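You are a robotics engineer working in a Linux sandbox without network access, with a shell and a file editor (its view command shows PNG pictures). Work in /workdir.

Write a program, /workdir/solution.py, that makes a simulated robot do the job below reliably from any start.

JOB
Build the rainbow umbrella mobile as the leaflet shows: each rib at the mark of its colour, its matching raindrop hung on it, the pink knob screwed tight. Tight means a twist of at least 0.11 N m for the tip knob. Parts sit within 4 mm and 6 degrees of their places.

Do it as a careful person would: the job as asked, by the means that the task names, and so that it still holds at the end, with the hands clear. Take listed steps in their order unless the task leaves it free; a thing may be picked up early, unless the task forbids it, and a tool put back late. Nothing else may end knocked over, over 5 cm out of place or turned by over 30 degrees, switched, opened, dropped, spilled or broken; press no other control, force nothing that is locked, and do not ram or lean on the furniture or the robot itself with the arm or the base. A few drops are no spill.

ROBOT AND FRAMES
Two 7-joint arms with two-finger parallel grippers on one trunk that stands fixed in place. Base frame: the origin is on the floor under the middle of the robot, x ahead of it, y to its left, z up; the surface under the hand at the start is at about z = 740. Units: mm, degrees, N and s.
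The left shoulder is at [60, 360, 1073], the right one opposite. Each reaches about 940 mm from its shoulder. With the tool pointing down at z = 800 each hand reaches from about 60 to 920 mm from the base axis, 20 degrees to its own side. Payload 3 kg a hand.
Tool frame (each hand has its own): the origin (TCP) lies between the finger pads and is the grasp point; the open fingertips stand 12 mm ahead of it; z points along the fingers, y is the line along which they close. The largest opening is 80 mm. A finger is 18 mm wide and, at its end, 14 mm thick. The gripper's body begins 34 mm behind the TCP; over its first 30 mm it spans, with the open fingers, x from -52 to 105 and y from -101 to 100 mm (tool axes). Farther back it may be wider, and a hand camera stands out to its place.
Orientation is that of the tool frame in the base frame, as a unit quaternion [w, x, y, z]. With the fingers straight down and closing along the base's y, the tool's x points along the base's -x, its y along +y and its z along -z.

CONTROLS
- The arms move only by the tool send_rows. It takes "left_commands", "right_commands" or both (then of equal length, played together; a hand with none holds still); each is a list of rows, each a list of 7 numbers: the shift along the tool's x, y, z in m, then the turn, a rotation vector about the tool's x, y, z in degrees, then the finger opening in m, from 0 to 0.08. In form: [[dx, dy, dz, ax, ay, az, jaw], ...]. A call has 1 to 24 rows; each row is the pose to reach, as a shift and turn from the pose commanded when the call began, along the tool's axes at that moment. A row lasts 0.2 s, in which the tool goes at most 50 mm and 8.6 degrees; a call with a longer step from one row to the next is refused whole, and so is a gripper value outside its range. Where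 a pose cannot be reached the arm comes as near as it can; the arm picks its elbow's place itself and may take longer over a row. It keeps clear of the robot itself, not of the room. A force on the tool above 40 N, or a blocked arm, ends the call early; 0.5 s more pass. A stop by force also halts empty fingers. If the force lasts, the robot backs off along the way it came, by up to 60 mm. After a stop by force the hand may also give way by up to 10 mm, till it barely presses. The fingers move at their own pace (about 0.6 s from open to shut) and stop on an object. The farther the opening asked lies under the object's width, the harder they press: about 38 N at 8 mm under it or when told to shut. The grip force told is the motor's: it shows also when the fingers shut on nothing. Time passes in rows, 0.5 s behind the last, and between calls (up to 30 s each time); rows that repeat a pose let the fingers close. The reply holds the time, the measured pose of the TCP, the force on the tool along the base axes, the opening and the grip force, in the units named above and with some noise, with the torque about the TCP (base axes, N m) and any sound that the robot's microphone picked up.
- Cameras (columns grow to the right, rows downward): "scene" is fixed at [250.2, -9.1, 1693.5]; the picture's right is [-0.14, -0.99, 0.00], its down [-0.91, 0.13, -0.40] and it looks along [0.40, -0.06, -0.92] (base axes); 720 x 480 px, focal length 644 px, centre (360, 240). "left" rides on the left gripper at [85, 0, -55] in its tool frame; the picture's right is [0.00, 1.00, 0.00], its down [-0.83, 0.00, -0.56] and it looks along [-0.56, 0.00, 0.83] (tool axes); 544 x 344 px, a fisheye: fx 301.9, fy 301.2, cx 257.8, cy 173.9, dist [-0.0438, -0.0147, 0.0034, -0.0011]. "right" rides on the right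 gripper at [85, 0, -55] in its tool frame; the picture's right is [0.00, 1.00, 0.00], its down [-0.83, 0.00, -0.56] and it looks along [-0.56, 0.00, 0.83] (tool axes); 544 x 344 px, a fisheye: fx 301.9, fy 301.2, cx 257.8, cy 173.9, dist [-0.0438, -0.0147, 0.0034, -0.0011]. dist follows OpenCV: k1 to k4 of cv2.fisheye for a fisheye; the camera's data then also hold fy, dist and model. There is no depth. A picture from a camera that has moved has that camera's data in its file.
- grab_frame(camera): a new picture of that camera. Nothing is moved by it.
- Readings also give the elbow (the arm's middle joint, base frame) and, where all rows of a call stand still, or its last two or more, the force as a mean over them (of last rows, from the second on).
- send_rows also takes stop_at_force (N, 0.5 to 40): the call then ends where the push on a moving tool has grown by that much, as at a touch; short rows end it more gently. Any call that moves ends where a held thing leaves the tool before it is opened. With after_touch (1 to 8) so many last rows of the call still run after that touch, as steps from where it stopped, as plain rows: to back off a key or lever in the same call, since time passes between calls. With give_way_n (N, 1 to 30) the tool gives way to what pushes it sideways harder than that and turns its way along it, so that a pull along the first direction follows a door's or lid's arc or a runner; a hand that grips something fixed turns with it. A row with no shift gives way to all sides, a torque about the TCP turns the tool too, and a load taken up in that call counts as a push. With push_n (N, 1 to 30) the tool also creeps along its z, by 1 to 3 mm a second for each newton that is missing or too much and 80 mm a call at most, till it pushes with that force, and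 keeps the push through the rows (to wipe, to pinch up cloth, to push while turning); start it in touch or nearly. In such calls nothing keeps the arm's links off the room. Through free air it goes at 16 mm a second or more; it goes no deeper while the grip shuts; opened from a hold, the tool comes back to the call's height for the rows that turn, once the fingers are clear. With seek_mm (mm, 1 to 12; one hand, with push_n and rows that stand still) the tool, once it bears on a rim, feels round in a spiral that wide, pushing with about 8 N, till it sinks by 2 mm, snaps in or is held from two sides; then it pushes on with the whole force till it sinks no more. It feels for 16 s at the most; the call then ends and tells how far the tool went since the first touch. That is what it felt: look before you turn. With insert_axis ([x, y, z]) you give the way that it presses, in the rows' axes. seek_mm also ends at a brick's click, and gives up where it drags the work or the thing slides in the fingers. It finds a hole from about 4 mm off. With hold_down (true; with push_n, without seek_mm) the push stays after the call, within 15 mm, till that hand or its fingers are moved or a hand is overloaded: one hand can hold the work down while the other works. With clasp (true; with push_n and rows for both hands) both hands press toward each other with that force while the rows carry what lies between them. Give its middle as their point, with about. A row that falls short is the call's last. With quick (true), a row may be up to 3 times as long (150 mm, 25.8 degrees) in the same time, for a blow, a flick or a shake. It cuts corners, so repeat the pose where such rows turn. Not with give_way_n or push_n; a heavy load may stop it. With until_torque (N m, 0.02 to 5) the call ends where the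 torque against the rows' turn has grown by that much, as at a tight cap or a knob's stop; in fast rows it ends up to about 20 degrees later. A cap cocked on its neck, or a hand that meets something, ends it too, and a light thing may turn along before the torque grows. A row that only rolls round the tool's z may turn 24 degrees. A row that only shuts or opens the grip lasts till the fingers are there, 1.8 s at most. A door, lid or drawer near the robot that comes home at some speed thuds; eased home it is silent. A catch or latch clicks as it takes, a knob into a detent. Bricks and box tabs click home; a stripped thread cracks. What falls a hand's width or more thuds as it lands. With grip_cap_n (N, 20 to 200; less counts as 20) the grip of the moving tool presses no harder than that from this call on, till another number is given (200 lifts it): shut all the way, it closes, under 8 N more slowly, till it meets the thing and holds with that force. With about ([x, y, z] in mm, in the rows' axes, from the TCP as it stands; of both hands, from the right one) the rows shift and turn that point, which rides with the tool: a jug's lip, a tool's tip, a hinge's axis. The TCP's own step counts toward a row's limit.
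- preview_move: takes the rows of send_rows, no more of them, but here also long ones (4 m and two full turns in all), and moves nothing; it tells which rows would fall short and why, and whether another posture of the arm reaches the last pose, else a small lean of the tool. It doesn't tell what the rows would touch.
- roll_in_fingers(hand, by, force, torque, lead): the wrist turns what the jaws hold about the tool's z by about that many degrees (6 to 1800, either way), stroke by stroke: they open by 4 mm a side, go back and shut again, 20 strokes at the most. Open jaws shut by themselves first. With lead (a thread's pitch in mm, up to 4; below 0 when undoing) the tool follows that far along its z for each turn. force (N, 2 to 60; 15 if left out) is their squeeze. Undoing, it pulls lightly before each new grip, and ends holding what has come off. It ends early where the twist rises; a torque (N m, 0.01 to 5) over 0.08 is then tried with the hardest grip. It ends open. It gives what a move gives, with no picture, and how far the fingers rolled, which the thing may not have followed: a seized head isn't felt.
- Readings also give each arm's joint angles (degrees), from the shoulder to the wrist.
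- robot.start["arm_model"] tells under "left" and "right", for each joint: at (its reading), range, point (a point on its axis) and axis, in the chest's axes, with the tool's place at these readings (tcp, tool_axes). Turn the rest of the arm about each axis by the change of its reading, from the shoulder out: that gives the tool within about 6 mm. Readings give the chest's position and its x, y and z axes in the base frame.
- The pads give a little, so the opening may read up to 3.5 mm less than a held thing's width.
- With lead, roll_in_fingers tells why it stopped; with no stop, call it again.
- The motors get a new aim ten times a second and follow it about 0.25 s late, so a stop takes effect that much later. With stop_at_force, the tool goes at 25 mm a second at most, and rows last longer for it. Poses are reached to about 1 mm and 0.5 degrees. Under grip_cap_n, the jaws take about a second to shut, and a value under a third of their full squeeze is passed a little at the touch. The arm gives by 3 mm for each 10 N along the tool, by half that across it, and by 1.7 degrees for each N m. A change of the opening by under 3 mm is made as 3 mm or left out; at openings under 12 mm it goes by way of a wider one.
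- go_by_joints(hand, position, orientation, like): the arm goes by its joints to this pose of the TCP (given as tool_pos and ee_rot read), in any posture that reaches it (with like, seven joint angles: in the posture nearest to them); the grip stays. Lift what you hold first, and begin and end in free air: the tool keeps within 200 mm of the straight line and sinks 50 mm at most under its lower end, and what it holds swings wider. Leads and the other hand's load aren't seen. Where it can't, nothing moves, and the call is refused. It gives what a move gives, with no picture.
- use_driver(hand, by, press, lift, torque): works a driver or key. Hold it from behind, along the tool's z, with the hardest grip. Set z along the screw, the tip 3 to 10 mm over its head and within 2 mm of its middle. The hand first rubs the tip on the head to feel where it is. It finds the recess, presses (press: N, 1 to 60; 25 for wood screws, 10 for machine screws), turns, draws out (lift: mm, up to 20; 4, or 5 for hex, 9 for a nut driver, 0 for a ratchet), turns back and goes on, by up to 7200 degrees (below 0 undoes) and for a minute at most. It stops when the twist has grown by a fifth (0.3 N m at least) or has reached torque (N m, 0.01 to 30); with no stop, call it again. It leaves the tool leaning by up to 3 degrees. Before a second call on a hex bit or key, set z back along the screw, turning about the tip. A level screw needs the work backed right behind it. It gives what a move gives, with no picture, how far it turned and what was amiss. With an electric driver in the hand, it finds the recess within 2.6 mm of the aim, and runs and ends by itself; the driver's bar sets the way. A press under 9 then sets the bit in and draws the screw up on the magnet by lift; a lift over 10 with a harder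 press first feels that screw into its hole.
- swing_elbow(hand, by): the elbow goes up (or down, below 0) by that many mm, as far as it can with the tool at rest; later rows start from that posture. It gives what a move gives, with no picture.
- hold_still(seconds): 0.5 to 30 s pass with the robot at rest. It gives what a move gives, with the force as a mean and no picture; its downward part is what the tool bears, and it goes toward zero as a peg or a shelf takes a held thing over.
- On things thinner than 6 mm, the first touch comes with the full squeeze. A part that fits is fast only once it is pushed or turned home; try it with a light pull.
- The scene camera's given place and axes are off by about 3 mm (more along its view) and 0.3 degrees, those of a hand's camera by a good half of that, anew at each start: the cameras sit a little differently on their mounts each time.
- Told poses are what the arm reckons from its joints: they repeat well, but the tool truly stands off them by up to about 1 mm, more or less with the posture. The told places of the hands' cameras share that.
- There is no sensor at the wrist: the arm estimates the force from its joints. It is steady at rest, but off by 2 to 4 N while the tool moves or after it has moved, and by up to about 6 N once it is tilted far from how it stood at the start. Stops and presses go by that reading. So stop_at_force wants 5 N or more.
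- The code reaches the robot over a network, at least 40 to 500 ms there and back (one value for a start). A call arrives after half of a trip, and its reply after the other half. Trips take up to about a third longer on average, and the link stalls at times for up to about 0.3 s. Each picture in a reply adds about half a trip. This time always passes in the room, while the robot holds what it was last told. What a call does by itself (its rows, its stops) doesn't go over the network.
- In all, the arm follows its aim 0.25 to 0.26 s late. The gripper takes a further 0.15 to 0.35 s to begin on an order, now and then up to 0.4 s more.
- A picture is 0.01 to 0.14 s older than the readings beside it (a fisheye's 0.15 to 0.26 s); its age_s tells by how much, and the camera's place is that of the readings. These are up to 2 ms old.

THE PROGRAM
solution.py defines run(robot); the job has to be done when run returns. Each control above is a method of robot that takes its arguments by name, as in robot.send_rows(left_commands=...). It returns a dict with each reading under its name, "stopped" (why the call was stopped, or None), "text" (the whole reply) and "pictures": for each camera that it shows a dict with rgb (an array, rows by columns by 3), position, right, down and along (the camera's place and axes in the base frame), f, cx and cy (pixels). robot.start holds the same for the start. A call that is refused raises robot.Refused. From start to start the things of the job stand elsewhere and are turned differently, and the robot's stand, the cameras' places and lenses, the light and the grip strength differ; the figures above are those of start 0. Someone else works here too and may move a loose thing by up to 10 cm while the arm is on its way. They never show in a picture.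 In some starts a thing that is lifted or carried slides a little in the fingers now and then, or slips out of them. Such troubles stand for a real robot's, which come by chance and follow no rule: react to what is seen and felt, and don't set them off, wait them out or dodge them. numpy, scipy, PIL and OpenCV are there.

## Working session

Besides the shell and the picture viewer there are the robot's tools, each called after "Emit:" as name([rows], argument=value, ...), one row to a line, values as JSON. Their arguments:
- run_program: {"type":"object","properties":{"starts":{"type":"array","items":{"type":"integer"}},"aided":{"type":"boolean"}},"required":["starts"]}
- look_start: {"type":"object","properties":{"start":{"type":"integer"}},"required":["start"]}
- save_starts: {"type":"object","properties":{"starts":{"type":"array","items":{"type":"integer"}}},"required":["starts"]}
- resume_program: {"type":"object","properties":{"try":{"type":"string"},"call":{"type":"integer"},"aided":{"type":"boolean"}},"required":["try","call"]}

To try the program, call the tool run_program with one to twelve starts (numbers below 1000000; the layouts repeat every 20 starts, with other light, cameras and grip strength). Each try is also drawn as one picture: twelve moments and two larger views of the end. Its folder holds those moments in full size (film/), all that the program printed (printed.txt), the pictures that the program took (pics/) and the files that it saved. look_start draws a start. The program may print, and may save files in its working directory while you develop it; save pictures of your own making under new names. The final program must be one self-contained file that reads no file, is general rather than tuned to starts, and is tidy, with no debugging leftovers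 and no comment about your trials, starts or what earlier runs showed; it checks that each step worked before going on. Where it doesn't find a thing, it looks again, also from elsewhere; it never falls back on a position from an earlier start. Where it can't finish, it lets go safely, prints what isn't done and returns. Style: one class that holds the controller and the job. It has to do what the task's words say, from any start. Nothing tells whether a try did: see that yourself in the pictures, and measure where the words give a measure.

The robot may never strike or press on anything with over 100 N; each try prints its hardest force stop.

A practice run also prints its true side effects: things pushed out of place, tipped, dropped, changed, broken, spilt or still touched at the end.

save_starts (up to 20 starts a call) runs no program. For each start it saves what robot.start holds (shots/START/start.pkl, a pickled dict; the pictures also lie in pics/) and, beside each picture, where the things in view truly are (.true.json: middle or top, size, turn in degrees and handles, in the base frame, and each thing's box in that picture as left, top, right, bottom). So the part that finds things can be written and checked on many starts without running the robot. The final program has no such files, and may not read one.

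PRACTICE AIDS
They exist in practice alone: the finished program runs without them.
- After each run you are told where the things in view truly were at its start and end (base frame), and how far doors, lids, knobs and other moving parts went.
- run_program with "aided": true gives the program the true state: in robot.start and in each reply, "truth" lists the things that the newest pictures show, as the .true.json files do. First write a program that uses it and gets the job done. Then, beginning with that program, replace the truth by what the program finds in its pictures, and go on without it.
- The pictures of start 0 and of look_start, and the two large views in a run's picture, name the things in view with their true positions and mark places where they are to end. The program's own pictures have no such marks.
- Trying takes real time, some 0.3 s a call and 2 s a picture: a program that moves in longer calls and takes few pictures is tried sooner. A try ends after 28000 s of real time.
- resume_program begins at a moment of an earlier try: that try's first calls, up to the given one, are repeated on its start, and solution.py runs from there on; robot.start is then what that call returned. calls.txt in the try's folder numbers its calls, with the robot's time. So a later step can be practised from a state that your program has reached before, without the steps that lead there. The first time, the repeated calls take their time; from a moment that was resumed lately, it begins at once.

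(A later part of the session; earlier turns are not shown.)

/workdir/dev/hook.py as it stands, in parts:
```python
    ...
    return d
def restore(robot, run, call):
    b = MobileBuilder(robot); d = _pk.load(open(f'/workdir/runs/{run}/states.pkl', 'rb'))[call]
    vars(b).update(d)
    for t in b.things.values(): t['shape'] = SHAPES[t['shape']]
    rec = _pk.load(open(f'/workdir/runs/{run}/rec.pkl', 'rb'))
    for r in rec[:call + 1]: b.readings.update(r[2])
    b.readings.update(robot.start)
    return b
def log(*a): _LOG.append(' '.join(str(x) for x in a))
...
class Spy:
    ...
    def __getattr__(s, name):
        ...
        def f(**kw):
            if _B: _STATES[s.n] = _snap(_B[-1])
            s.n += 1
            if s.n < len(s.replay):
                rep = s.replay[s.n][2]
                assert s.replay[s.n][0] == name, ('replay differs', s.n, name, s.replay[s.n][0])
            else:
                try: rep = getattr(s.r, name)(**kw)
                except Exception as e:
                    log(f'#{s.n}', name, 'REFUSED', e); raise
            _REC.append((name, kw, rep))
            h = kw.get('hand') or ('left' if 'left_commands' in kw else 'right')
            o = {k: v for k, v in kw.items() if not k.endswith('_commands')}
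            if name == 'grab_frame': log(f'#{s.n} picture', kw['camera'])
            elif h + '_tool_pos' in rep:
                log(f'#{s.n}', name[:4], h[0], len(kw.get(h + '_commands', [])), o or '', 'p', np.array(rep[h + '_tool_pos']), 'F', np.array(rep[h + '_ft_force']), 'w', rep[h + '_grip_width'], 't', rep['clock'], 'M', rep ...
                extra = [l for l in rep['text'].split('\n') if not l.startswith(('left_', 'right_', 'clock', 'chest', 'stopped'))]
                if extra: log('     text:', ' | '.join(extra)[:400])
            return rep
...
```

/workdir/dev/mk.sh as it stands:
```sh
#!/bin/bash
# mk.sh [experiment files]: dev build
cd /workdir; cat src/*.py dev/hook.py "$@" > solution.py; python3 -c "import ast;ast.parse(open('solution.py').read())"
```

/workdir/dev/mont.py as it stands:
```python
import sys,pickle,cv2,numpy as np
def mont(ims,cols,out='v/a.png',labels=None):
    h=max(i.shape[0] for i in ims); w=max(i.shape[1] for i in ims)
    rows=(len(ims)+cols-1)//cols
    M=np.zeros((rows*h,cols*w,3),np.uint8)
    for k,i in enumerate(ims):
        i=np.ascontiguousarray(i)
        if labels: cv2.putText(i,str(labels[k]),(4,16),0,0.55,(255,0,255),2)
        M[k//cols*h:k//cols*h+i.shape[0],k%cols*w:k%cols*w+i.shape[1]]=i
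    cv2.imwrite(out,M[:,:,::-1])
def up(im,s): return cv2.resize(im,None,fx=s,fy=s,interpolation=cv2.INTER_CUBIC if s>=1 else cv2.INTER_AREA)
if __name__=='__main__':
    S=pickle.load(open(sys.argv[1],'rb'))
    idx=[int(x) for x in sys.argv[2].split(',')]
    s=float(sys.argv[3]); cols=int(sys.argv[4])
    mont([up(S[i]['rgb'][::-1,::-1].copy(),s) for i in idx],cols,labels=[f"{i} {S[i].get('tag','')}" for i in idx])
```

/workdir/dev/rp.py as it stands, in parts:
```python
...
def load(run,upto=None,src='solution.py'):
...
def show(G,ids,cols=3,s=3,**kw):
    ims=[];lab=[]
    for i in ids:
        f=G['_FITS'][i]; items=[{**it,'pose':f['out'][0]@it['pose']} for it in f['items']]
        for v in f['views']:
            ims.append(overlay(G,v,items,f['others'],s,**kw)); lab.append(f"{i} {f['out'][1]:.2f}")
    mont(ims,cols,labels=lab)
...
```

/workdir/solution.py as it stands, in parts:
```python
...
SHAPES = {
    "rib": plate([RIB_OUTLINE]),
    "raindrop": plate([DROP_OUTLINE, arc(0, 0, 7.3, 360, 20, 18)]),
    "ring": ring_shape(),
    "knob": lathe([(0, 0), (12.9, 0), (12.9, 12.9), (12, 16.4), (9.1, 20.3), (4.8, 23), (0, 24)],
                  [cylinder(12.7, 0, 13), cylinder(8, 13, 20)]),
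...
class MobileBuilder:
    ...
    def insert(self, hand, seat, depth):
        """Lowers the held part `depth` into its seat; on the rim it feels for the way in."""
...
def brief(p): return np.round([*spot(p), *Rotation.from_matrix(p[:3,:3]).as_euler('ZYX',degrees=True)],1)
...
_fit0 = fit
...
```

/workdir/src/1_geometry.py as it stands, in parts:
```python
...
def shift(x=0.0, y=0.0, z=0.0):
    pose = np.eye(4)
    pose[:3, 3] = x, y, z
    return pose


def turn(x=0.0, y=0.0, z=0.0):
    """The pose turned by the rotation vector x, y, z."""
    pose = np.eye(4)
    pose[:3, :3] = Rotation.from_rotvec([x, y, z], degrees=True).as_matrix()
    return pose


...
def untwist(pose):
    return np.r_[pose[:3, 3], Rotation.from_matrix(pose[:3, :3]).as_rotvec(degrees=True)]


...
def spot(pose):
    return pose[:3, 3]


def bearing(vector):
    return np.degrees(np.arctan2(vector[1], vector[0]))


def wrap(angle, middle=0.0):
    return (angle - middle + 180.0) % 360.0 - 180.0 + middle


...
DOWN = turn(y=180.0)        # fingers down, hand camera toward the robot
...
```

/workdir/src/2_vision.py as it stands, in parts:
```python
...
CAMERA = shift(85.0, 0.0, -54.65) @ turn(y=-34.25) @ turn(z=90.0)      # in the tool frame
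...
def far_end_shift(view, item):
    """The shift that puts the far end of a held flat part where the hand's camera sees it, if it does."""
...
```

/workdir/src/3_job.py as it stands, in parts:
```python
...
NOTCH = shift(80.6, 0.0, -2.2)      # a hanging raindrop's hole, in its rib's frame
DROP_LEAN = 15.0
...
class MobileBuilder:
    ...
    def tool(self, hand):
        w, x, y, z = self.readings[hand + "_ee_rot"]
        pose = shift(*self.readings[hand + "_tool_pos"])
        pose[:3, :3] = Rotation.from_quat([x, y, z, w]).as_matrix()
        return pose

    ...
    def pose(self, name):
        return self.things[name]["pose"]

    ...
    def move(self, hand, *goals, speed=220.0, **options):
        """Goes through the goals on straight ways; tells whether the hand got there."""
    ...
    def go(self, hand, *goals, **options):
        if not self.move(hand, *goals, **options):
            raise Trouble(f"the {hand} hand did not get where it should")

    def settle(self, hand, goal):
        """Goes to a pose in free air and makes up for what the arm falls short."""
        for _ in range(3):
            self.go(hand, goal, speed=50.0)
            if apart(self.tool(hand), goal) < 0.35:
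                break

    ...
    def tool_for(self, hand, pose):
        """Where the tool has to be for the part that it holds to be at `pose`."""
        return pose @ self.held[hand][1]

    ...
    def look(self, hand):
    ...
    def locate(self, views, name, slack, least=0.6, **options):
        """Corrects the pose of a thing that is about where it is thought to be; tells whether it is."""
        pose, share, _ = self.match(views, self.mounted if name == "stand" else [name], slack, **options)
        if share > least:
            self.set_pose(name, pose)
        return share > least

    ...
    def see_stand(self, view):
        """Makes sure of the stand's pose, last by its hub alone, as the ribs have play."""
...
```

```bash
cd /workdir; d=$(ls -d runs/* | tail -1); echo $d; sed -n 1,75p $d/log.txt | cut -c1-170
```

```text
runs/010_start7
===== red
#1 send r 18  p [ 700.5 -336.8  871.4] F [0.3 1.  0.4] w 17.6 t 542.0 M 0.05 
     text: right joints allow a turn about the tool's z of: [240.0, -150.0]
#2 picture right
   fit0 raindrop 0 x7 v1 d [-0.79 -1.11  0.66  0.01 -0.06 -0.16] share 0.93 n 477 at [ 699.2 -336.6  786.4  -90.1   -0.    -0. ]
   fit1 raindrop 0 x1 v1 d [-0.18  0.16  0.07  0.18 -0.5  -0.22] share 0.91 n 82 at [ 699.4 -336.5  786.4  -90.3   -0.5    0.2]
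#3 send r 13 {'stop_at_force': 8.0} p [ 699.2 -336.3  821. ] F [0.4 0.1 0.1] w 17.6 t 545.9 M 0.06 
     text: right joints allow a turn about the tool's z of: [240.0, -150.0]
#4 send r 2  p [ 699.5 -336.3  821.2] F [ 1.4  0.  -0.1] w 3.9 t 547.5 M 0.09 
     text: right joints allow a turn about the tool's z of: [240.0, -150.0]
#5 send r 4  p [ 699.3 -336.5  846.4] F [ 0.6  0.  -2. ] w 3.9 t 549.0 M -0.13 
     text: right joints allow a turn about the tool's z of: [240.0, -150.0]
#6 send r 18  p [ 631.7 -217.  1014.9] F [ 1.  -0.2 -1.2] w 3.9 t 553.4 M 0.03 
     text: right joints allow a turn about the tool's z of: [140.0, -190.0]
#7 picture right
   fit2 stand None x10 v1 d [-2.25  0.47  0.09 -0.01 -0.   -2.69] share 0.12 n 94 at [584.1 -84.5 828.1 -72.2  -0.   -0. ]
   fit3 stand None x10 v1 d [ 3.44 -0.55 -0.13 -0.02 -0.06 -1.95] share 0.74 n 631 at [583.7 -85.5 827.9 -87.   -0.1  -0. ]
   fit4 stand None x10 v1 d [ 3.49 11.32 -0.13 -0.02 -0.06 -6.95] share 0.74 n 629 at [583.8 -85.5 827.9 -87.   -0.1  -0. ]
   fit5 stand None x10 v1 d [-8.51 -2.25 -0.12 -0.01 -0.06  3.04] share 0.74 n 630 at [583.8 -85.5 827.9 -87.   -0.1  -0. ]
   fit6 stand None x10 v1 d [  0.55 -12.25  -0.13  -0.02  -0.06   8.05] share 0.74 n 630 at [583.8 -85.5 827.9 -87.   -0.1  -0. ]
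   fit7 stand None x1 v1 d [ 0.01 -0.14  0.    0.    0.    0.16] share 0.98 n 46 at [583.6 -85.5 828.  -86.8   0.    0. ]
#8 send r 6  p [ 591.7 -224.8  866.6] F [ 0.1 -0.3  0. ] w 3.9 t 557.6 M 0.03 
     text: right joints allow a turn about the tool's z of: [140.0, -250.0]
#9 picture right
   fit8 stand None x10 v1 d [-0.2  -0.16 -0.81 -0.01  0.13  0.13] share 0.64 n 341 at [583.4 -85.3 827.2 -86.7   0.1  -0. ]
   fit9 stand None x1 v1 d [-0.06  0.28  0.09  0.   -0.   -0.1 ] share 1.00 n 30 at [583.7 -85.2 827.3 -86.8   0.1  -0. ]
   fit10 rib 0 x1 v1 d [-0.33  0.33  0.31 -0.12  0.51 -0.46] share 0.78 n 121 at [ 585.  -105.9  827.5  -87.1    0.6   -0.1]
#10 send r 4  p [ 591.7 -214.7  864.4] F [ 0.3 -1.6 -0.8] w 3.9 t 559.7 M -0.02 
     text: right joints allow a turn about the tool's z of: [140.0, -250.0]
#11 send r 3  p [ 591.7 -214.9  864.3] F [-0.1 -0.9 -0.9] w 3.9 t 561.0 M -0.07 
     text: right joints allow a turn about the tool's z of: [140.0, -250.0]
#12 picture right
#13 send r 14 {'stop_at_force': 5.0} p [ 589.8 -195.3  865.1] F [-0.1 -1.8 -0.8] w 3.9 t 565.0 M -0.08 
     text: right joints allow a turn about the tool's z of: [140.0, -260.0]
#14 picture right
#15 send r 6  p [ 590.7 -196.1  859.4] F [ 0.2  0.6 -0.7] w 3.9 t 567.4 M 0.07 
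     text: right joints allow a turn about the tool's z of: [140.0, -250.0]
#16 send r 2  p [ 590.7 -196.1  859.4] F [ 0.3  0.5 -0.7] w 11.9 t 568.7 M 0.07 
     text: right joints allow a turn about the tool's z of: [140.0, -250.0]
#17 send r 5  p [ 591.3 -207.1  897.8] F [ 0.2  0.8 -2.3] w 21.8 t 570.5 M -0.24 
     text: right joints allow a turn about the tool's z of: [140.0, -250.0]
#18 picture right
   fit11 raindrop 0 x1 v1 d [ 0.03  1.71 -1.23 -0.94 -1.96  0.4 ] share 0.97 n 98 at [ 589.1 -188.1  823.1 -176.7   -2.    -0.9]
===== orange
#19 send r 11  p [ 691.1 -281.7  960.1] F [-0.2  0.8 -0.7] w 17.9 t 573.8 M -0.04 
     text: right joints allow a turn about the tool's z of: [180.0, -190.0]
#20 send r 11  p [ 764.8 -336.4  870.5] F [1.3 1.1 0.1] w 17.9 t 576.7 M 0.0 
     text: right joints allow a turn about the tool's z of: [230.0, -140.0]
#21 picture right
   fit12 raindrop 1 x6 v1 d [-0.74 -1.05  0.57 -0.01 -0.04 -0.16] share 0.94 n 419 at [ 763.3 -336.6  786.2  -90.1   -0.    -0.1]
   fit13 raindrop 1 x1 v1 d [-0.14  0.05  0.05  0.23 -0.4  -0.12] share 0.89 n 77 at [ 763.3 -336.5  786.3  -90.2   -0.4    0.2]
#22 send r 12 {'stop_at_force': 8.0} p [ 763.3 -336.6  821.6] F [-0.7 -0.6  0.1] w 17.9 t 580.3 M 0.1 
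     text: right joints allow a turn about the tool's z of: [230.0, -140.0]
#23 send r 2  p [ 763.2 -336.6  821.6] F [-0.7 -0.6  0.2] w 3.9 t 581.7 M 0.1 
     text: right joints allow a turn about the tool's z of: [230.0, -140.0]
#24 send r 4  p [ 763.1 -336.7  846.8] F [ 0.3  0.8 -2.7] w 3.9 t 583.2 M -0.16 
     text: right joints allow a turn about the tool's z of: [230.0, -140.0]
#25 send r 14  p [ 697.7 -164.5 1014.3] F [-0.3 -1.2 -0.8] w 3.9 t 586.8 M -0.02 
     text: right joints allow a turn about the tool's z of: [170.0, -170.0]
#26 picture right
   fit14 stand None x11 v1 d [-0.12  0.51  0.1   0.02 -0.06 -0.39] share 0.77 n 651 at [583.9 -85.2 828.1 -87.   -0.1   0. ]
   fit15 stand None x1 v1 d [ 0.07  0.33 -0.04  0.    0.    0.02] share 0.83 n 25 at [584.3 -85.2 828.1 -87.   -0.1   0. ]
#27 send r 6  p [ 696.7 -165.6  867.2] F [ 0.   0.1 -0.6] w 3.9 t 589.3 M 0.02 
     text: right joints allow a turn about the tool's z of: [180.0, -190.0]
#28 picture right
   fit16 stand None x11 v1 d [ 0.65  0.36 -0.3  -0.04  0.03 -0.02] share 0.69 n 418 at [584.3 -85.8 827.7 -87.1   0.   -0. ]
   fit17 stand None x1 v1 d [-0.28  0.15  0.1   0.   -0.    0.08] share 0.83 n 25 at [584.5 -85.5 827.8 -87.    0.   -0. ]
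   fit18 rib 1 x1 v1 d [-0.64  0.94  0.13  0.27  0.65 -0.28] share 0.75 n 116 at [601.4 -96.9 827.8 -35.9   0.7   0.3]
#29 send r 3  p [ 690.4 -161.4  865.8] F [ 0.8 -0.8 -0.1] w 3.9 t 591.2 M 0.02 
     text: right joints allow a turn about the tool's z of: [180.0, -190.0]
#30 send r 3  p [ 689.5 -160.5  864.5] F [ 0.1 -1.7 -0.4] w 3.9 t 592.5 M 0.05 
     text: right joints allow a turn about the tool's z of: [180.0, -190.0]
#31 send r 3  p [ 690.7 -160.4  865.8] F [-1.   0.  -1.1] w 3.9 t 593.9 M -0.05 
     text: right joints allow a turn about the tool's z of: [180.0, -190.0]
#32 picture right
```

```bash
cd /workdir; sed -i "s/if not l.startswith(('left_', 'right_', 'clock', 'chest', 'stopped'))/if not l.startswith(('left', 'right', 'clock', 'chest', 'stopped'))/" dev/hook.py; grep -v "joints allow" runs/010_start7/log.txt | awk '/===== yellow/,/===== teal/' | cut -c1-190; grep "raindrop . x1.*\(82[0-9]\.\)" runs/010_start7/log.txt | cut -c1-150
```

```text
===== yellow
#39 send r 16  p [ 604.4 -273.8  870.7] F [-0.9  1.   0. ] w 17.9 t 607.8 M 0.05 
#40 picture right
   fit20 raindrop 2 x5 v1 d [-1.41 -0.83  0.33 -0.03 -0.03 -0.14] share 0.94 n 348 at [ 603.4 -272.1  786.1  -90.1   -0.    -0.1]
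   fit21 raindrop 2 x1 v1 d [-0.05  0.03  0.02  0.3  -0.14 -0.2 ] share 0.98 n 86 at [ 603.5 -272.1  786.1  -90.3   -0.1    0.2]
#41 send r 12 {'stop_at_force': 8.0} p [ 603.7 -271.7  821.4] F [-0.5 -0.2  1.4] w 17.9 t 611.5 M 0.1 
#42 send r 2  p [ 603.8 -271.8  821.6] F [0.4 0.  0.8] w 3.9 t 613.1 M 0.05 
#43 send r 4  p [ 603.3 -272.   846.2] F [ 0.4  1.3 -2.6] w 3.9 t 614.7 M -0.1 
#44 send r 13  p [ 717.6  -47.6 1013.8] F [-0.1 -0.6 -0.4] w 3.9 t 618.0 M 0.08 
#45 picture right
   fit22 stand None x12 v1 d [-1.53  0.43  0.1   0.05 -0.03 -0.1 ] share 0.67 n 566 at [584.7 -84.2 828.1 -87.2  -0.    0.1]
   fit23 stand None x1 v1 d [-0.09  0.43 -0.07 -0.    0.    0.1 ] share 0.53 n 16 at [585.1 -84.1 828.  -87.1  -0.    0.1]
#46 send r 6  p [717.9 -46.7 867.2] F [0.2 0.4 0.8] w 3.9 t 620.5 M 0.06 
#47 picture right
   fit24 stand None x12 v1 d [ 0.76  0.72  0.08  0.02 -0.07 -0.25] share 0.69 n 444 at [585.4 -84.9 828.1 -87.4  -0.1   0. ]
   fit25 stand None x1 v1 d [-0.35  0.27 -0.09 -0.    0.    0.2 ] share 0.73 n 22 at [585.7 -84.6 828.  -87.2  -0.1   0. ]
   fit26 rib 2 x1 v1 d [-0.75  0.45  0.09 -0.06  0.66  0.17] share 0.94 n 146 at [604.8 -79.1 828.2  15.6   0.7  -0.1]
#48 send r 3  p [709.7 -49.4 865.4] F [-0.2  1.  -1. ] w 3.9 t 622.4 M 0.0 
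#49 picture right
#50 send r 14 {'stop_at_force': 5.0} p [700.2 -51.8 866.2] F [ 0.6  0.3 -0.6] w 3.9 t 625.5 M 0.04 STOP stopped in row 10 (right hand): the force on the tool changed by as much as was asked;
TROUBLE the right hand did not get where it should
#51 send r 2  p [700.2 -51.6 866.2] F [ 0.2 -0.1 -0.9] w 19.9 t 627.0 M 0.01 
#52 send r 5  p [710.9 -50.  904.4] F [-0.7  1.2 -1.3] w 19.9 t 628.8 M -0.02 
===== green
#53 send r 15  p [ 667.9 -273.   870.4] F [ 0.4  1.1 -0.7] w 16.9 t 632.6 M 0.09 
#54 picture right
   fit27 raindrop 3 x4 v1 d [-1.14 -0.9   0.76 -0.   -0.04 -0.23] share 0.94 n 315 at [ 667.3 -272.3  786.5  -90.2   -0.    -0. ]
   fit28 raindrop 3 x1 v1 d [-0.02  0.04  0.01 -0.19 -0.07  0.15] share 0.90 n 81 at [ 667.4 -272.3  786.5  -90.    -0.1   -0.2]
#55 send r 12 {'stop_at_force': 8.0} p [ 667.9 -271.8  821.8] F [0.4 1.3 0.1] w 16.9 t 636.2 M 0.09 
#56 send r 2  p [ 667.9 -271.9  821.9] F [0.6 0.6 0.3] w 3.9 t 637.8 M 0.05 
#57 send r 4  p [ 667.8 -272.   846.5] F [ 0.2  0.9 -2.7] w 3.9 t 639.3 M -0.27 
#58 send r 17  p [ 637.9   43.5 1014.8] F [-0.5 -0.6 -0.2] w 3.9 t 643.5 M -0.05 
#59 picture right
   fit29 stand None x12 v1 d [ 1.68 -9.01  0.23  0.03  0.09  0.3 ] share 0.81 n 684 at [576.5 -87.  828.2 -87.1   0.1   0. ]
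   fit30 stand None x1 v1 d [-0.7   0.28 -0.11 -0.   -0.    0.22] share 0.87 n 26 at [576.8 -86.3 828.1 -86.9   0.1   0. ]
#60 send r 6  p [630.   40.5 867.1] F [ 0.6 -0.1 -0.9] w 3.9 t 645.9 M 0.0 
#61 picture right
   fit31 stand None x12 v1 d [-0.74  0.8  -0.04 -0.03 -0.03 -0.09] share 0.65 n 386 at [577.3 -86.2 828.  -87.2  -0.   -0. ]
   fit32 stand None x1 v1 d [-0.27 -0.19 -0.02  0.    0.    0.26] share 1.00 n 30 at [577.1 -86.  827.9 -87.   -0.   -0. ]
   fit33 rib 3 x1 v1 d [-0.1   0.28 -0.11 -0.15  0.05 -0.17] share 0.70 n 108 at [585.2 -66.9 827.8  66.9   0.1  -0.1]
#62 send r 3  p [628.   32.8 866. ] F [ 0.6  1.4 -1.1] w 3.9 t 647.8 M -0.01 
#63 picture right
#64 send r 14 {'stop_at_force': 5.0} p [620.8  16.  866. ] F [-0.3  1.3 -1.6] w 3.9 t 651.7 M 0.03 
#65 picture right
#66 send r 5  p [620.7  15.5 861.6] F [-1.2  0.2  4.7] w 3.9 t 653.9 M 0.15 
#67 send r 2  p [620.2  15.4 859.6] F [-0.1  0.8  0.3] w 11.9 t 655.4 M 0.17 
#68 send r 5  p [624.6  25.  897.7] F [ 0.7  0.6 -2. ] w 21.8 t 657.2 M -0.12 
#69 picture right
   fit34 raindrop 3 x1 v1 d [-2.04  3.55  0.08 -2.08  3.78  2.34] share 0.97 n 98 at [616.3  11.3 825.6 -20.8   3.8  -2. ]
===== teal
   fit11 raindrop 0 x1 v1 d [ 0.03  1.71 -1.23 -0.94 -1.96  0.4 ] share 0.97 n 98 at [ 589.1 -188.1  823.1 -176.7   -2.    -0.9]
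   fit19 raindrop 1 x1 v1 d [-0.35  1.88 -1.3  -0.98  4.56  4.94] share 0.95 n 94 at [ 668.4 -144.9  823.3 -121.     4.6   -0.8]
   fit34 raindrop 3 x1 v1 d [-2.04  3.55  0.08 -2.08  3.78  2.34] share 0.97 n 98 at [616.3  11.3 825.6 -20.8   3.8  -2. ]
   fit42 raindrop 4 x1 v1 d [-0.06 -1.99 -1.03  1.22 -0.71 -0.13] share 0.98 n 98 at [ 524.7    0.7  823.3 -151.5   -0.7    1.2]
   fit54 raindrop 5 x1 v1 d [-0.41 -2.39 -0.83  0.99  1.65 -1.3 ] share 0.93 n 92 at [481.1 -94.  823.6 -85.2   1.7   1. ]
   fit62 raindrop 6 x1 v1 d [-0.53 -1.69 -0.14  1.27  5.17 -5.06] share 0.95 n 95 at [ 529.2 -170.8  824.4  -37.     5.2    1. ]
```

```bash
cd /workdir; python3 dev/rp.py pics 010_start7 12,14,18,47,49,54,63,65,69 3 1
```

```text
(no output)
```

View /workdir/v/a.png

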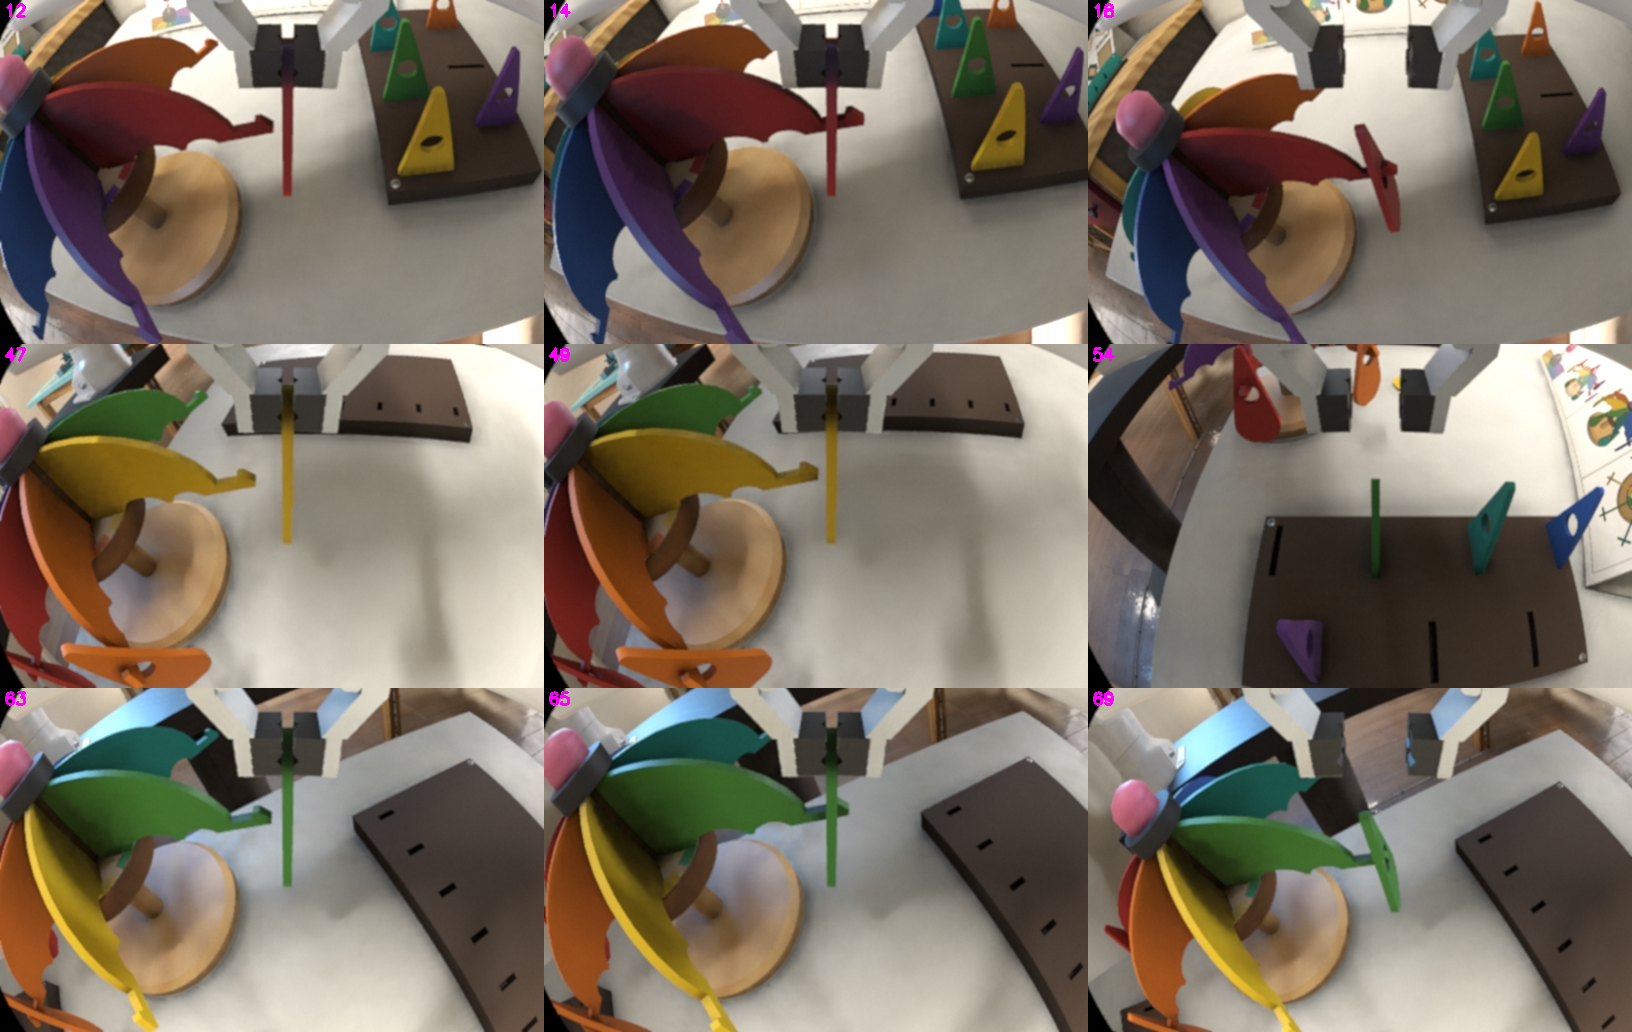

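```bash
cd /workdir; grep -v "joints allow" runs/010_start7/log.txt | awk '/===== teal/,0' | grep "=====\|fit.* stand None x1[0-9]\|rib . x1\|stop_at_force': 5\|STOP" | cut -c1-170; grep -n "" runs/010_start7/calls.txt | sed -n '178,186p;228,233p' | cut -c1-150
```

```text
===== teal
   fit37 stand None x13 v1 d [ 3.9  -2.67 -0.16  0.02 -0.05  0.27] share 0.81 n 764 at [574.8 -90.3 827.8 -86.9  -0.    0. ]
   fit39 stand None x13 v1 d [-0.32 -1.01 -0.77  0.05 -0.11 -0.43] share 0.71 n 411 at [573.8 -90.  827.2 -87.4  -0.1   0. ]
   fit41 rib 4 x1 v1 d [-0.37 -0.32  0.25  0.16  0.54  0.34] share 0.88 n 135 at [564.3 -71.7 827.4 118.7   0.7   0.2]
#83 send r 14 {'stop_at_force': 5.0} p [522.6   8.4 866. ] F [-0.4  2.1 -0.6] w 3.9 t 683.7 M -0.15 
===== blue
   fit43 stand None x14 v1 d [ 0.38  0.92 -0.63  0.   -0.    0.48] share 0.72 n 862 at [574.7 -90.4 827.4 -86.9  -0.    0. ]
   fit45 stand None x14 v1 d [-0.8  -0.5  -0.62  0.06  0.04 -0.16] share 0.72 n 869 at [584.3 -83.6 827.4 -71.4   0.    0.1]
   fit49 stand None x14 v1 d [-0.4   0.19 -0.19  0.01  0.1  -0.18] share 0.78 n 769 at [584.2 -83.4 827.8 -71.3   0.1   0. ]
   fit51 stand None x14 v1 d [ 0.36 -0.08 -0.67  0.13  0.08 -0.02] share 0.71 n 440 at [584.3 -83.8 827.3 -71.3   0.1   0.1]
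   fit53 rib 5 x1 v1 d [-0.32 -0.27  0.13  0.06  0.44  0.24] share 0.75 n 115 at [ 563.7  -85.6  827.4 -173.9    0.6   -0. ]
#112 send r 15 {'stop_at_force': 5.0} p [473.7 -94.6 864.8] F [-1.3  0.4 -1.2] w 3.9 t 732.6 M -0.13 
===== purple
   fit57 stand None x15 v1 d [-0.3   0.42  0.09  0.01  0.04  0.05] share 0.76 n 747 at [584.6 -83.4 828.1 -71.3   0.    0. ]
   fit59 stand None x15 v1 d [ 1.15  0.23 -0.42  0.06  0.04 -0.04] share 0.72 n 495 at [585.2 -84.4 827.6 -71.3   0.    0.1]
   fit61 rib 6 x1 v1 d [-0.31 -0.84  0.24  0.09  0.66  0.72] share 0.82 n 127 at [ 573.3 -101.4  827.8 -122.     0.7    0.1]
#129 send r 14 {'stop_at_force': 5.0} p [ 524.8 -177.5  865. ] F [-0.4 -0.9 -1.3] w 3.9 t 761.5 M -0.11 
178:178 530.8 s send_rows
179:179 532.8 s send_rows
180:180 533.0 s grab_frame
181:181 537.5 s send_rows
182:182 542.0 s send_rows
183:183 542.3 s grab_frame
184:184 545.9 s send_rows
185:185 547.5 s send_rows
186:186 549.0 s send_rows
228:228 620.7 s grab_frame
229:229 622.4 s send_rows
230:230 622.6 s grab_frame
231:231 625.5 s send_rows
232:232 627.0 s send_rows
233:233 628.8 s send_rows
```

```bash
cd /workdir; python3 - <<'E'
h=open('dev/hook.py').read()
h=h.replace("def restore(robot, run, call):\n","def restore(robot, run, call):\n    'call: numbered as in that run\\'s own log'\n")
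open('dev/hook.py','w').write(h)
E
cat > dev/x4.py <<'E'
def experiment(robot):
    b=restore(robot,'010_start7',62); h='right'; rib='green rib'; name='green raindrop'
    s=[x for x in (-90,90) if abs(wrap(bearing((b.pose(rib)@turn(z=x))[:3,0])-bearing(b.pose(name)[:3,0])))<30][0]
    def hook(out,up,side=0): return b.tool_for(h,b.pose(rib)@NOTCH@shift(out,side,up)@turn(y=DROP_LEAN)@turn(z=s))
    R=b.pose(rib); yaw=bearing(R[:3,0])
    cam=spot(R@shift(80+255,0,25))
    T=turn(z=yaw+180)@turn(y=-52)@DOWN; T[:3,3]=cam-T[:3,:3]@spot(CAMERA)
    b.opening['left']=80
    b.go('left',shift(0,60,150)@T,shift(0,30,0)@T); b.move('left',T,speed=25,stop_at_force=8)
    b.look('left')
    for up,side in ((6.5,0),(5,0),(8,0),(3.5,0),(9.5,0),(6.5,2),(6.5,-2)):
        v=b.look(h); b.see_stand(v); b.locate([v], rib, [1, 1, 0.5, 1, 1.5, 1], reaches=(5, 3, 2, 2)); log('grip',far_end_shift(v,b.things[name]))
        p0=b.pose('stand').copy()
        b.settle(h,hook(19,up,side)); log('rel',untwist(inv(b.pose(rib))@b.pose(name))[:3])
        b.move(h,hook(6,up,side),speed=8); log('rel',untwist(inv(b.pose(rib))@b.pose(name))[:3]); b.look('left')
        b.move(h,hook(0,up,side),speed=8); log('rel',untwist(inv(b.pose(rib))@b.pose(name))[:3]); 
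        v=b.look(h); b.see_stand(v)
        d=untwist(inv(p0)@b.pose('stand')); log('RESULT',up,side,d)
        b.move(h,shift(*(spot(hook(22,up,side))-spot(hook(0,up,side))))@b.tool(h),speed=10)
E
dev/mk.sh dev/x4.py
```

```text
(no output)
```

Emit:
resume_program(try="010_start7", call=243)

```text
start 7: the program ran to its end; ended at 747 s after 61 calls; force stops 0; side effects: mobile drop green is still touched; picture: runs/011_start7/film.png
truly, at the start (base frame, mm): mobile stand middle [665.0, -96.0, 824.0], turned 156.0 degrees; umbrella rib middle [595.0, 133.0, 779.0], turned 90.0 degrees; raindrop pendant middle [700.0, -337.0, 784.0], turned -90.0 degrees; umbrella rib middle [700.0, 133.0, 779.0], turned 90.0 degrees; raindrop pendant middle [764.0, -337.0, 784.0], turned -90.0 degrees; umbrella rib middle [805.0, 133.0, 779.0], turned 90.0 degrees; raindrop pendant middle [604.0, -273.0, 784.0], turned -90.0 degrees; umbrella rib middle [665.0, 133.0, 779.0], turned 90.0 degrees; raindrop pendant middle [668.0, -273.0, 784.0], turned -90.0 degrees; umbrella rib middle [770.0, 133.0, 779.0], turned 90.0 degrees; raindrop pendant middle [732.0, -273.0, 784.0], turned -90.0 degrees; umbrella rib middle [630.0, 133.0, 779.0], turned 90.0 degrees; raindrop pendant middle [796.0, -273.0, 784.0], turned -90.0 degrees; umbrella rib middle [735.0, 133.0, 779.0], turned 90.0 degrees; raindrop pendant middle [636.0, -337.0, 784.0], turned -90.0 degrees; crown ring middle [538.0, -11.0, 746.0], turned 65.0 degrees
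truly, at the end (base frame, mm): mobile stand middle [575.0, -92.0, 824.0], turned 158.0 degrees; umbrella rib middle [578.0, -154.0, 850.0], turned -86.0 degrees; raindrop pendant middle [581.0, -196.0, 821.0], turned -176.0 degrees; umbrella rib middle [625.0, -128.0, 850.0], turned -35.0 degrees; raindrop pendant middle [660.0, -152.0, 821.0], turned -122.0 degrees; umbrella rib middle [634.0, -75.0, 850.0], turned 17.0 degrees; raindrop pendant middle [729.0, -44.0, 742.0], turned -70.0 degrees; umbrella rib middle [599.0, -36.0, 850.0], turned 66.0 degrees; raindrop pendant middle [624.0, 19.0, 828.0], turned -23.0 degrees; umbrella rib middle [545.0, -38.0, 850.0], turned 118.0 degrees; raindrop pendant middle [732.0, -273.0, 784.0], turned -90.0 degrees; umbrella rib middle [513.0, -82.0, 850.0], turned 170.0 degrees; raindrop pendant middle [796.0, -273.0, 784.0], turned -90.0 degrees; umbrella rib middle [528.0, -134.0, 850.0], turned -138.0 degrees; raindrop pendant middle [636.0, -337.0, 784.0], turned -90.0 degrees; crown ring middle [575.0, -92.0, 892.0], turned 51.0 degrees
```

```bash
cd /workdir; d=$(ls -d runs/* | tail -1); echo $d; grep "RESULT\|^rel\|^grip\|rib . x1\|STOP\|Trace\|Trouble" $d/log.txt | cut -c1-170
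```

```text
runs/011_start7
   fit2 rib 3 x1 v1 d [-0.11  0.24 -0.09  0.03  0.19  0.03] share 0.66 n 99 at [585.1 -67.  827.8  67.1   0.3  -0.1]
grip [-0.07  0.04  0.04]
rel [100.02   0.83   3.82]
rel [85.91 -0.32  4.39]
rel [81.05 -0.23  3.89]
RESULT 6.5 0 [ 0.11 -0.58 -0.48 -0.08  0.06 -0.39]
   fit7 rib 3 x1 v1 d [-0.24  0.17  0.1  -0.12  0.22 -0.11] share 0.68 n 101 at [584.5 -67.4 827.6  66.7   0.5  -0.2]
grip [-0.02  0.01  0.01]
rel [99.37  0.18  2.77]
rel [87.38 -0.3   2.85]
rel [80.36 -0.22  2.39]
RESULT 5 0 [ 0.14 -0.02 -0.09  0.02  0.03  0.03]
   fit12 rib 3 x1 v1 d [-0.19  0.35 -0.02  0.07  0.27 -0.11] share 0.64 n 96 at [584.5 -67.5 827.7  66.9   0.8  -0.2]
grip [ 0.16 -0.1  -0.1 ]
rel [99.62  0.11  6.51]
rel [86.71 -0.31  5.21]
rel [80.49  0.29  5.78]
RESULT 8 0 [-0.34 -0.41 -0.24  0.    0.05 -0.23]
   fit17 rib 3 x1 v1 d [-0.08  0.12  0.01  0.08  0.09 -0.07] share 0.66 n 99 at [584.3 -67.5 827.7  66.8   0.9  -0.1]
grip [ 0.08 -0.05 -0.05]
rel [99.43  0.    1.52]
rel [86.77  0.56  1.15]
rel [80.32  0.29  1.24]
RESULT 3.5 0 [ 0.02 -0.15 -0.31  0.02 -0.01 -0.07]
   fit22 rib 3 x1 v1 d [-0.07  0.17 -0.04  0.02  0.26  0.03] share 0.68 n 100 at [584.5 -66.6 827.4  66.6   1.1  -0.1]
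grip [-0.11  0.07  0.07]
rel [99.25 -0.72  8.03]
rel [87.13  0.01  6.99]
rel [80.96 -0.04  7.06]
RESULT 9.5 0 [ 5.82 -3.63 -0.36 -0.08  0.09  0.09]
   fit27 rib 3 x1 v1 d [-0.4  -0.22 -0.07  0.1  -0.58 -0.17] share 0.71 n 103 at [581.6 -72.8 827.4  66.7   0.5   0.1]
grip [ 0.06 -0.04 -0.04]
rel [100.33   2.39   4.04]
rel [86.4   1.52  4.15]
rel [79.65  2.23  4.51]
RESULT 6.5 2 [-0.24  0.01  0.14  0.01 -0.01 -0.13]
   fit32 rib 3 x1 v1 d [-0.01 -0.11 -0.1  -0.07 -0.15 -0.01] share 0.67 n 96 at [581.8 -72.8 827.3  66.6   0.4  -0. ]
grip [-0.02  0.01  0.01]
rel [99.7  -1.85  4.92]
rel [87.14 -2.48  4.25]
rel [80.73 -2.32  4.49]
RESULT 6.5 -2 [-0.26 -0.22  0.21 -0.02  0.05 -0.15]
```

```bash
cd /workdir; cat > /tmp/z.py <<'E'
import sys,time; sys.path.insert(0,'dev')
from rp import *
src=open('runs/010_start7/solution.py').read()
open('/tmp/s10.py','w').write(src)
G=load('010_start7',src='/tmp/s10.py'); F=G['_FITS']; globals().update({k:v for k,v in G.items() if k not in ('show','load')})
for i,f in enumerate(F):
    if f['items'][0]['shape'] is SHAPES['stand'] and len(f['items'])>1 and f['out'][1]>.5 and f['views'][0]['tool'][2,3]<900:
        items=[{**it,'pose':f['out'][0]@it['pose']} for it in f['items']]
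        o=[]
        for sl in ([3,3,3,.1,.1,2],[3,3,3,.5,.5,2]):
            m,sh,n=_fit0(f['views'],items,sl,f['others'],reaches=(4,3,2,2)); o.append((brief(m@items[0]['pose']),round(sh,2)))
        r=F[i+2]; rib=r['items'][0]; p1=r['out'][0]@rib['pose']
        m,sh,n=_fit0(r['views'],[{**rib,'pose':p1}],[3,3,3,2,3,2],r['others'],reaches=(4,3,2,2))
        print(i,brief(items[0]['pose'])[:3],*o[0],'hook',spot(p1@NOTCH),untwist(inv(p1@NOTCH)@m@p1@NOTCH),round(r['out'][1],2),round(sh,2))
show(G,[10,26,33,41],2,3)
E
python3 /tmp/z.py
```

```text
yellow the right hand did not get where it should
8 [583.4 -85.3 827.2] [583.6 -84.9 826.8 -86.7   0.2  -0. ] 0.64 hook [ 589.03 -186.38  824.35] [-0.41  0.68 -0.81  0.45  0.78  0.33] 0.78 0.8
16 [584.3 -85.8 827.7] [584.3 -85.7 827.5 -87.   -0.   -0.1] 0.69 hook [ 666.69 -144.12  824.63] [-0.63  1.1  -1.26  0.51  0.99  0.46] 0.75 0.73
24 [585.4 -84.9 828.1] [585.4 -84.9 828.1 -87.4  -0.1   0. ] 0.69 hook [682.44 -57.45 825.05] [-0.82  1.32 -1.47  0.36  1.09  0.64] 0.94 0.93
31 [577.3 -86.2 828. ] [577.3 -86.3 828.  -87.2  -0.1  -0.1] 0.65 hook [616.78   7.25 825.51] [-0.31  0.48 -0.53  0.07  0.35  0.23] 0.7 0.67
39 [573.8 -90.  827.2] [574.1 -90.2 827.  -87.3  -0.2   0.1] 0.71 hook [525.59  -1.03 824.32] [-0.35 -0.58 -0.67 -0.32  0.61 -0.29] 0.88 0.93
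51 [584.3 -83.8 827.3] [584.3 -83.7 827.3 -71.3   0.1   0.2] 0.72 hook [483.54 -94.12 824.44] [-0.61 -0.98 -1.12 -0.31  0.95 -0.6 ] 0.75 0.76
59 [585.2 -84.4 827.6] [585.1 -84.3 827.5 -71.3   0.1   0.1] 0.74 hook [ 530.53 -169.65  824.56] [-0.03 -0.05 -0.05 -0.31  0.13  0.13] 0.82 0.85
```

View /workdir/v/a.png

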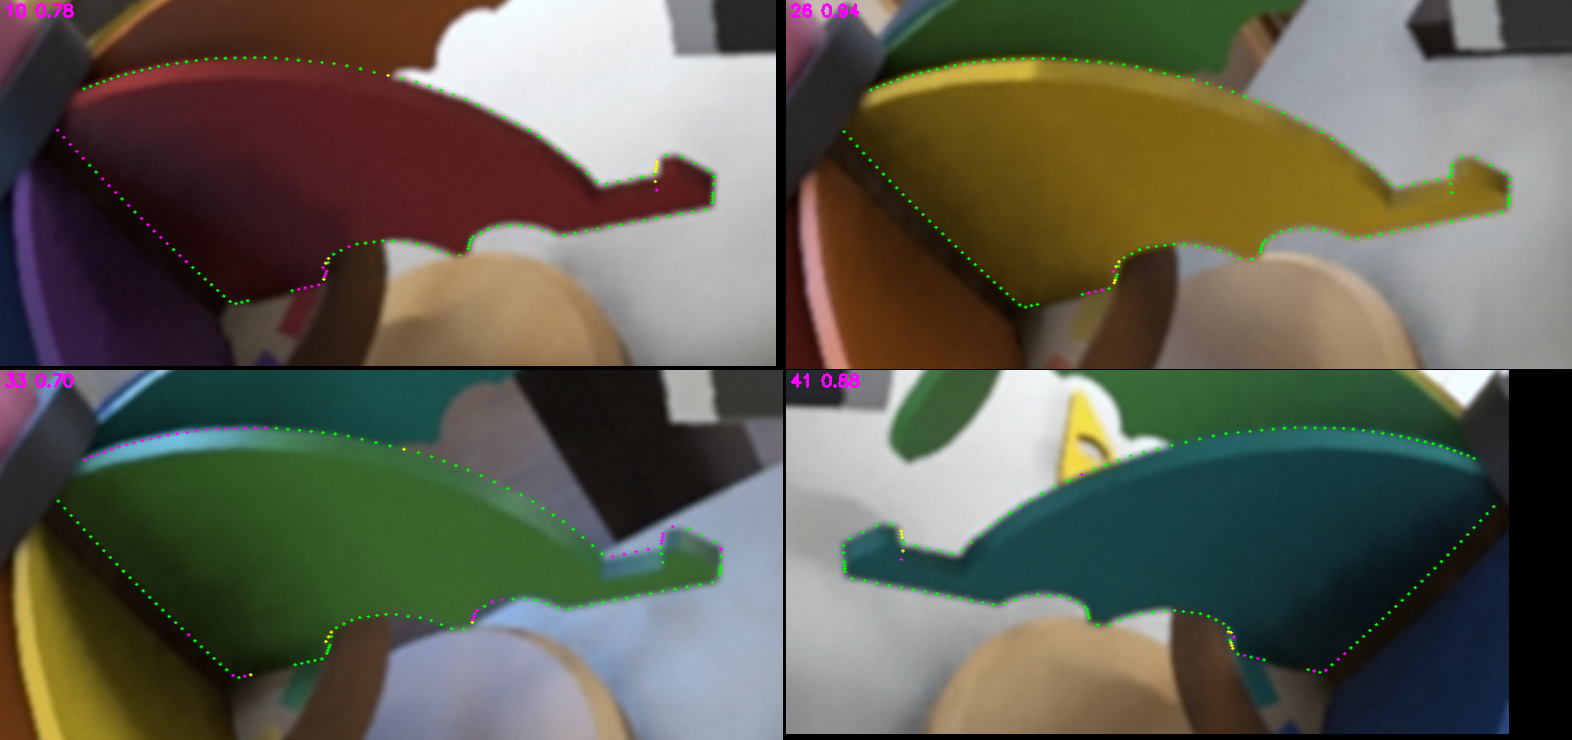

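```bash
cd /workdir; cat > /tmp/z2.py <<'E'
import sys,time; sys.path.insert(0,'dev')
from rp import *
G=load('010_start7',src='/tmp/s10.py'); F=G['_FITS']; globals().update({k:v for k,v in G.items() if k not in ('show','load')})
for i,j in ((10,7),(18,14),(26,22),(33,29),(41,37),(53,49),(61,57)):
    r=F[i]; rib=r['items'][0]; p1=r['out'][0]@rib['pose']; V=[F[j]['views'][0],r['views'][0]]
    oth=[o for o in r['others'] if norm(spot(o['pose'])-spot(V[1]['tool']))>50]
    m,sh,n=_fit0(V,[rib],[2,2,2,2,3,2],oth,reaches=(5,3,2,2)); p=m@rib['pose']
    print(i,'hook',spot(p@NOTCH),'vs old',untwist(inv(p1@NOTCH)@p@NOTCH)[:3],brief(p)[2:],round(sh,2))
E
python3 /tmp/z2.py
```

```text
yellow the right hand did not get where it should
10 hook [ 589.32 -186.12  823.97] vs old [-0.25  0.3  -0.38] [827.5 -87.    1.   -0. ] 0.78
18 hook [ 666.67 -143.44  824.04] vs old [-0.4   0.54 -0.6 ] [828.1 -35.6   1.3   0.6] 0.78
26 hook [681.05 -56.14 823.2 ] vs old [-0.97  1.64 -1.86] [827.7  16.2   1.6  -0.1] 0.97
33 hook [615.29   6.88 824.13] vs old [-0.92  1.23 -1.38] [827.8  67.4   1.    0.2] 0.81
41 hook [526.75  -1.18 823.25] vs old [-0.68 -0.95 -1.07] [827.6 118.3   1.6  -0.4] 0.93
53 hook [484.05 -93.02 823.28] vs old [-0.61 -1.04 -1.17] [ 827.4 -174.3    1.4   -0.5] 0.76
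61 hook [ 529.88 -167.81  822.79] vs old [-1.19 -1.53 -1.79] [ 827.2 -122.4    1.6    0.1] 0.81
```

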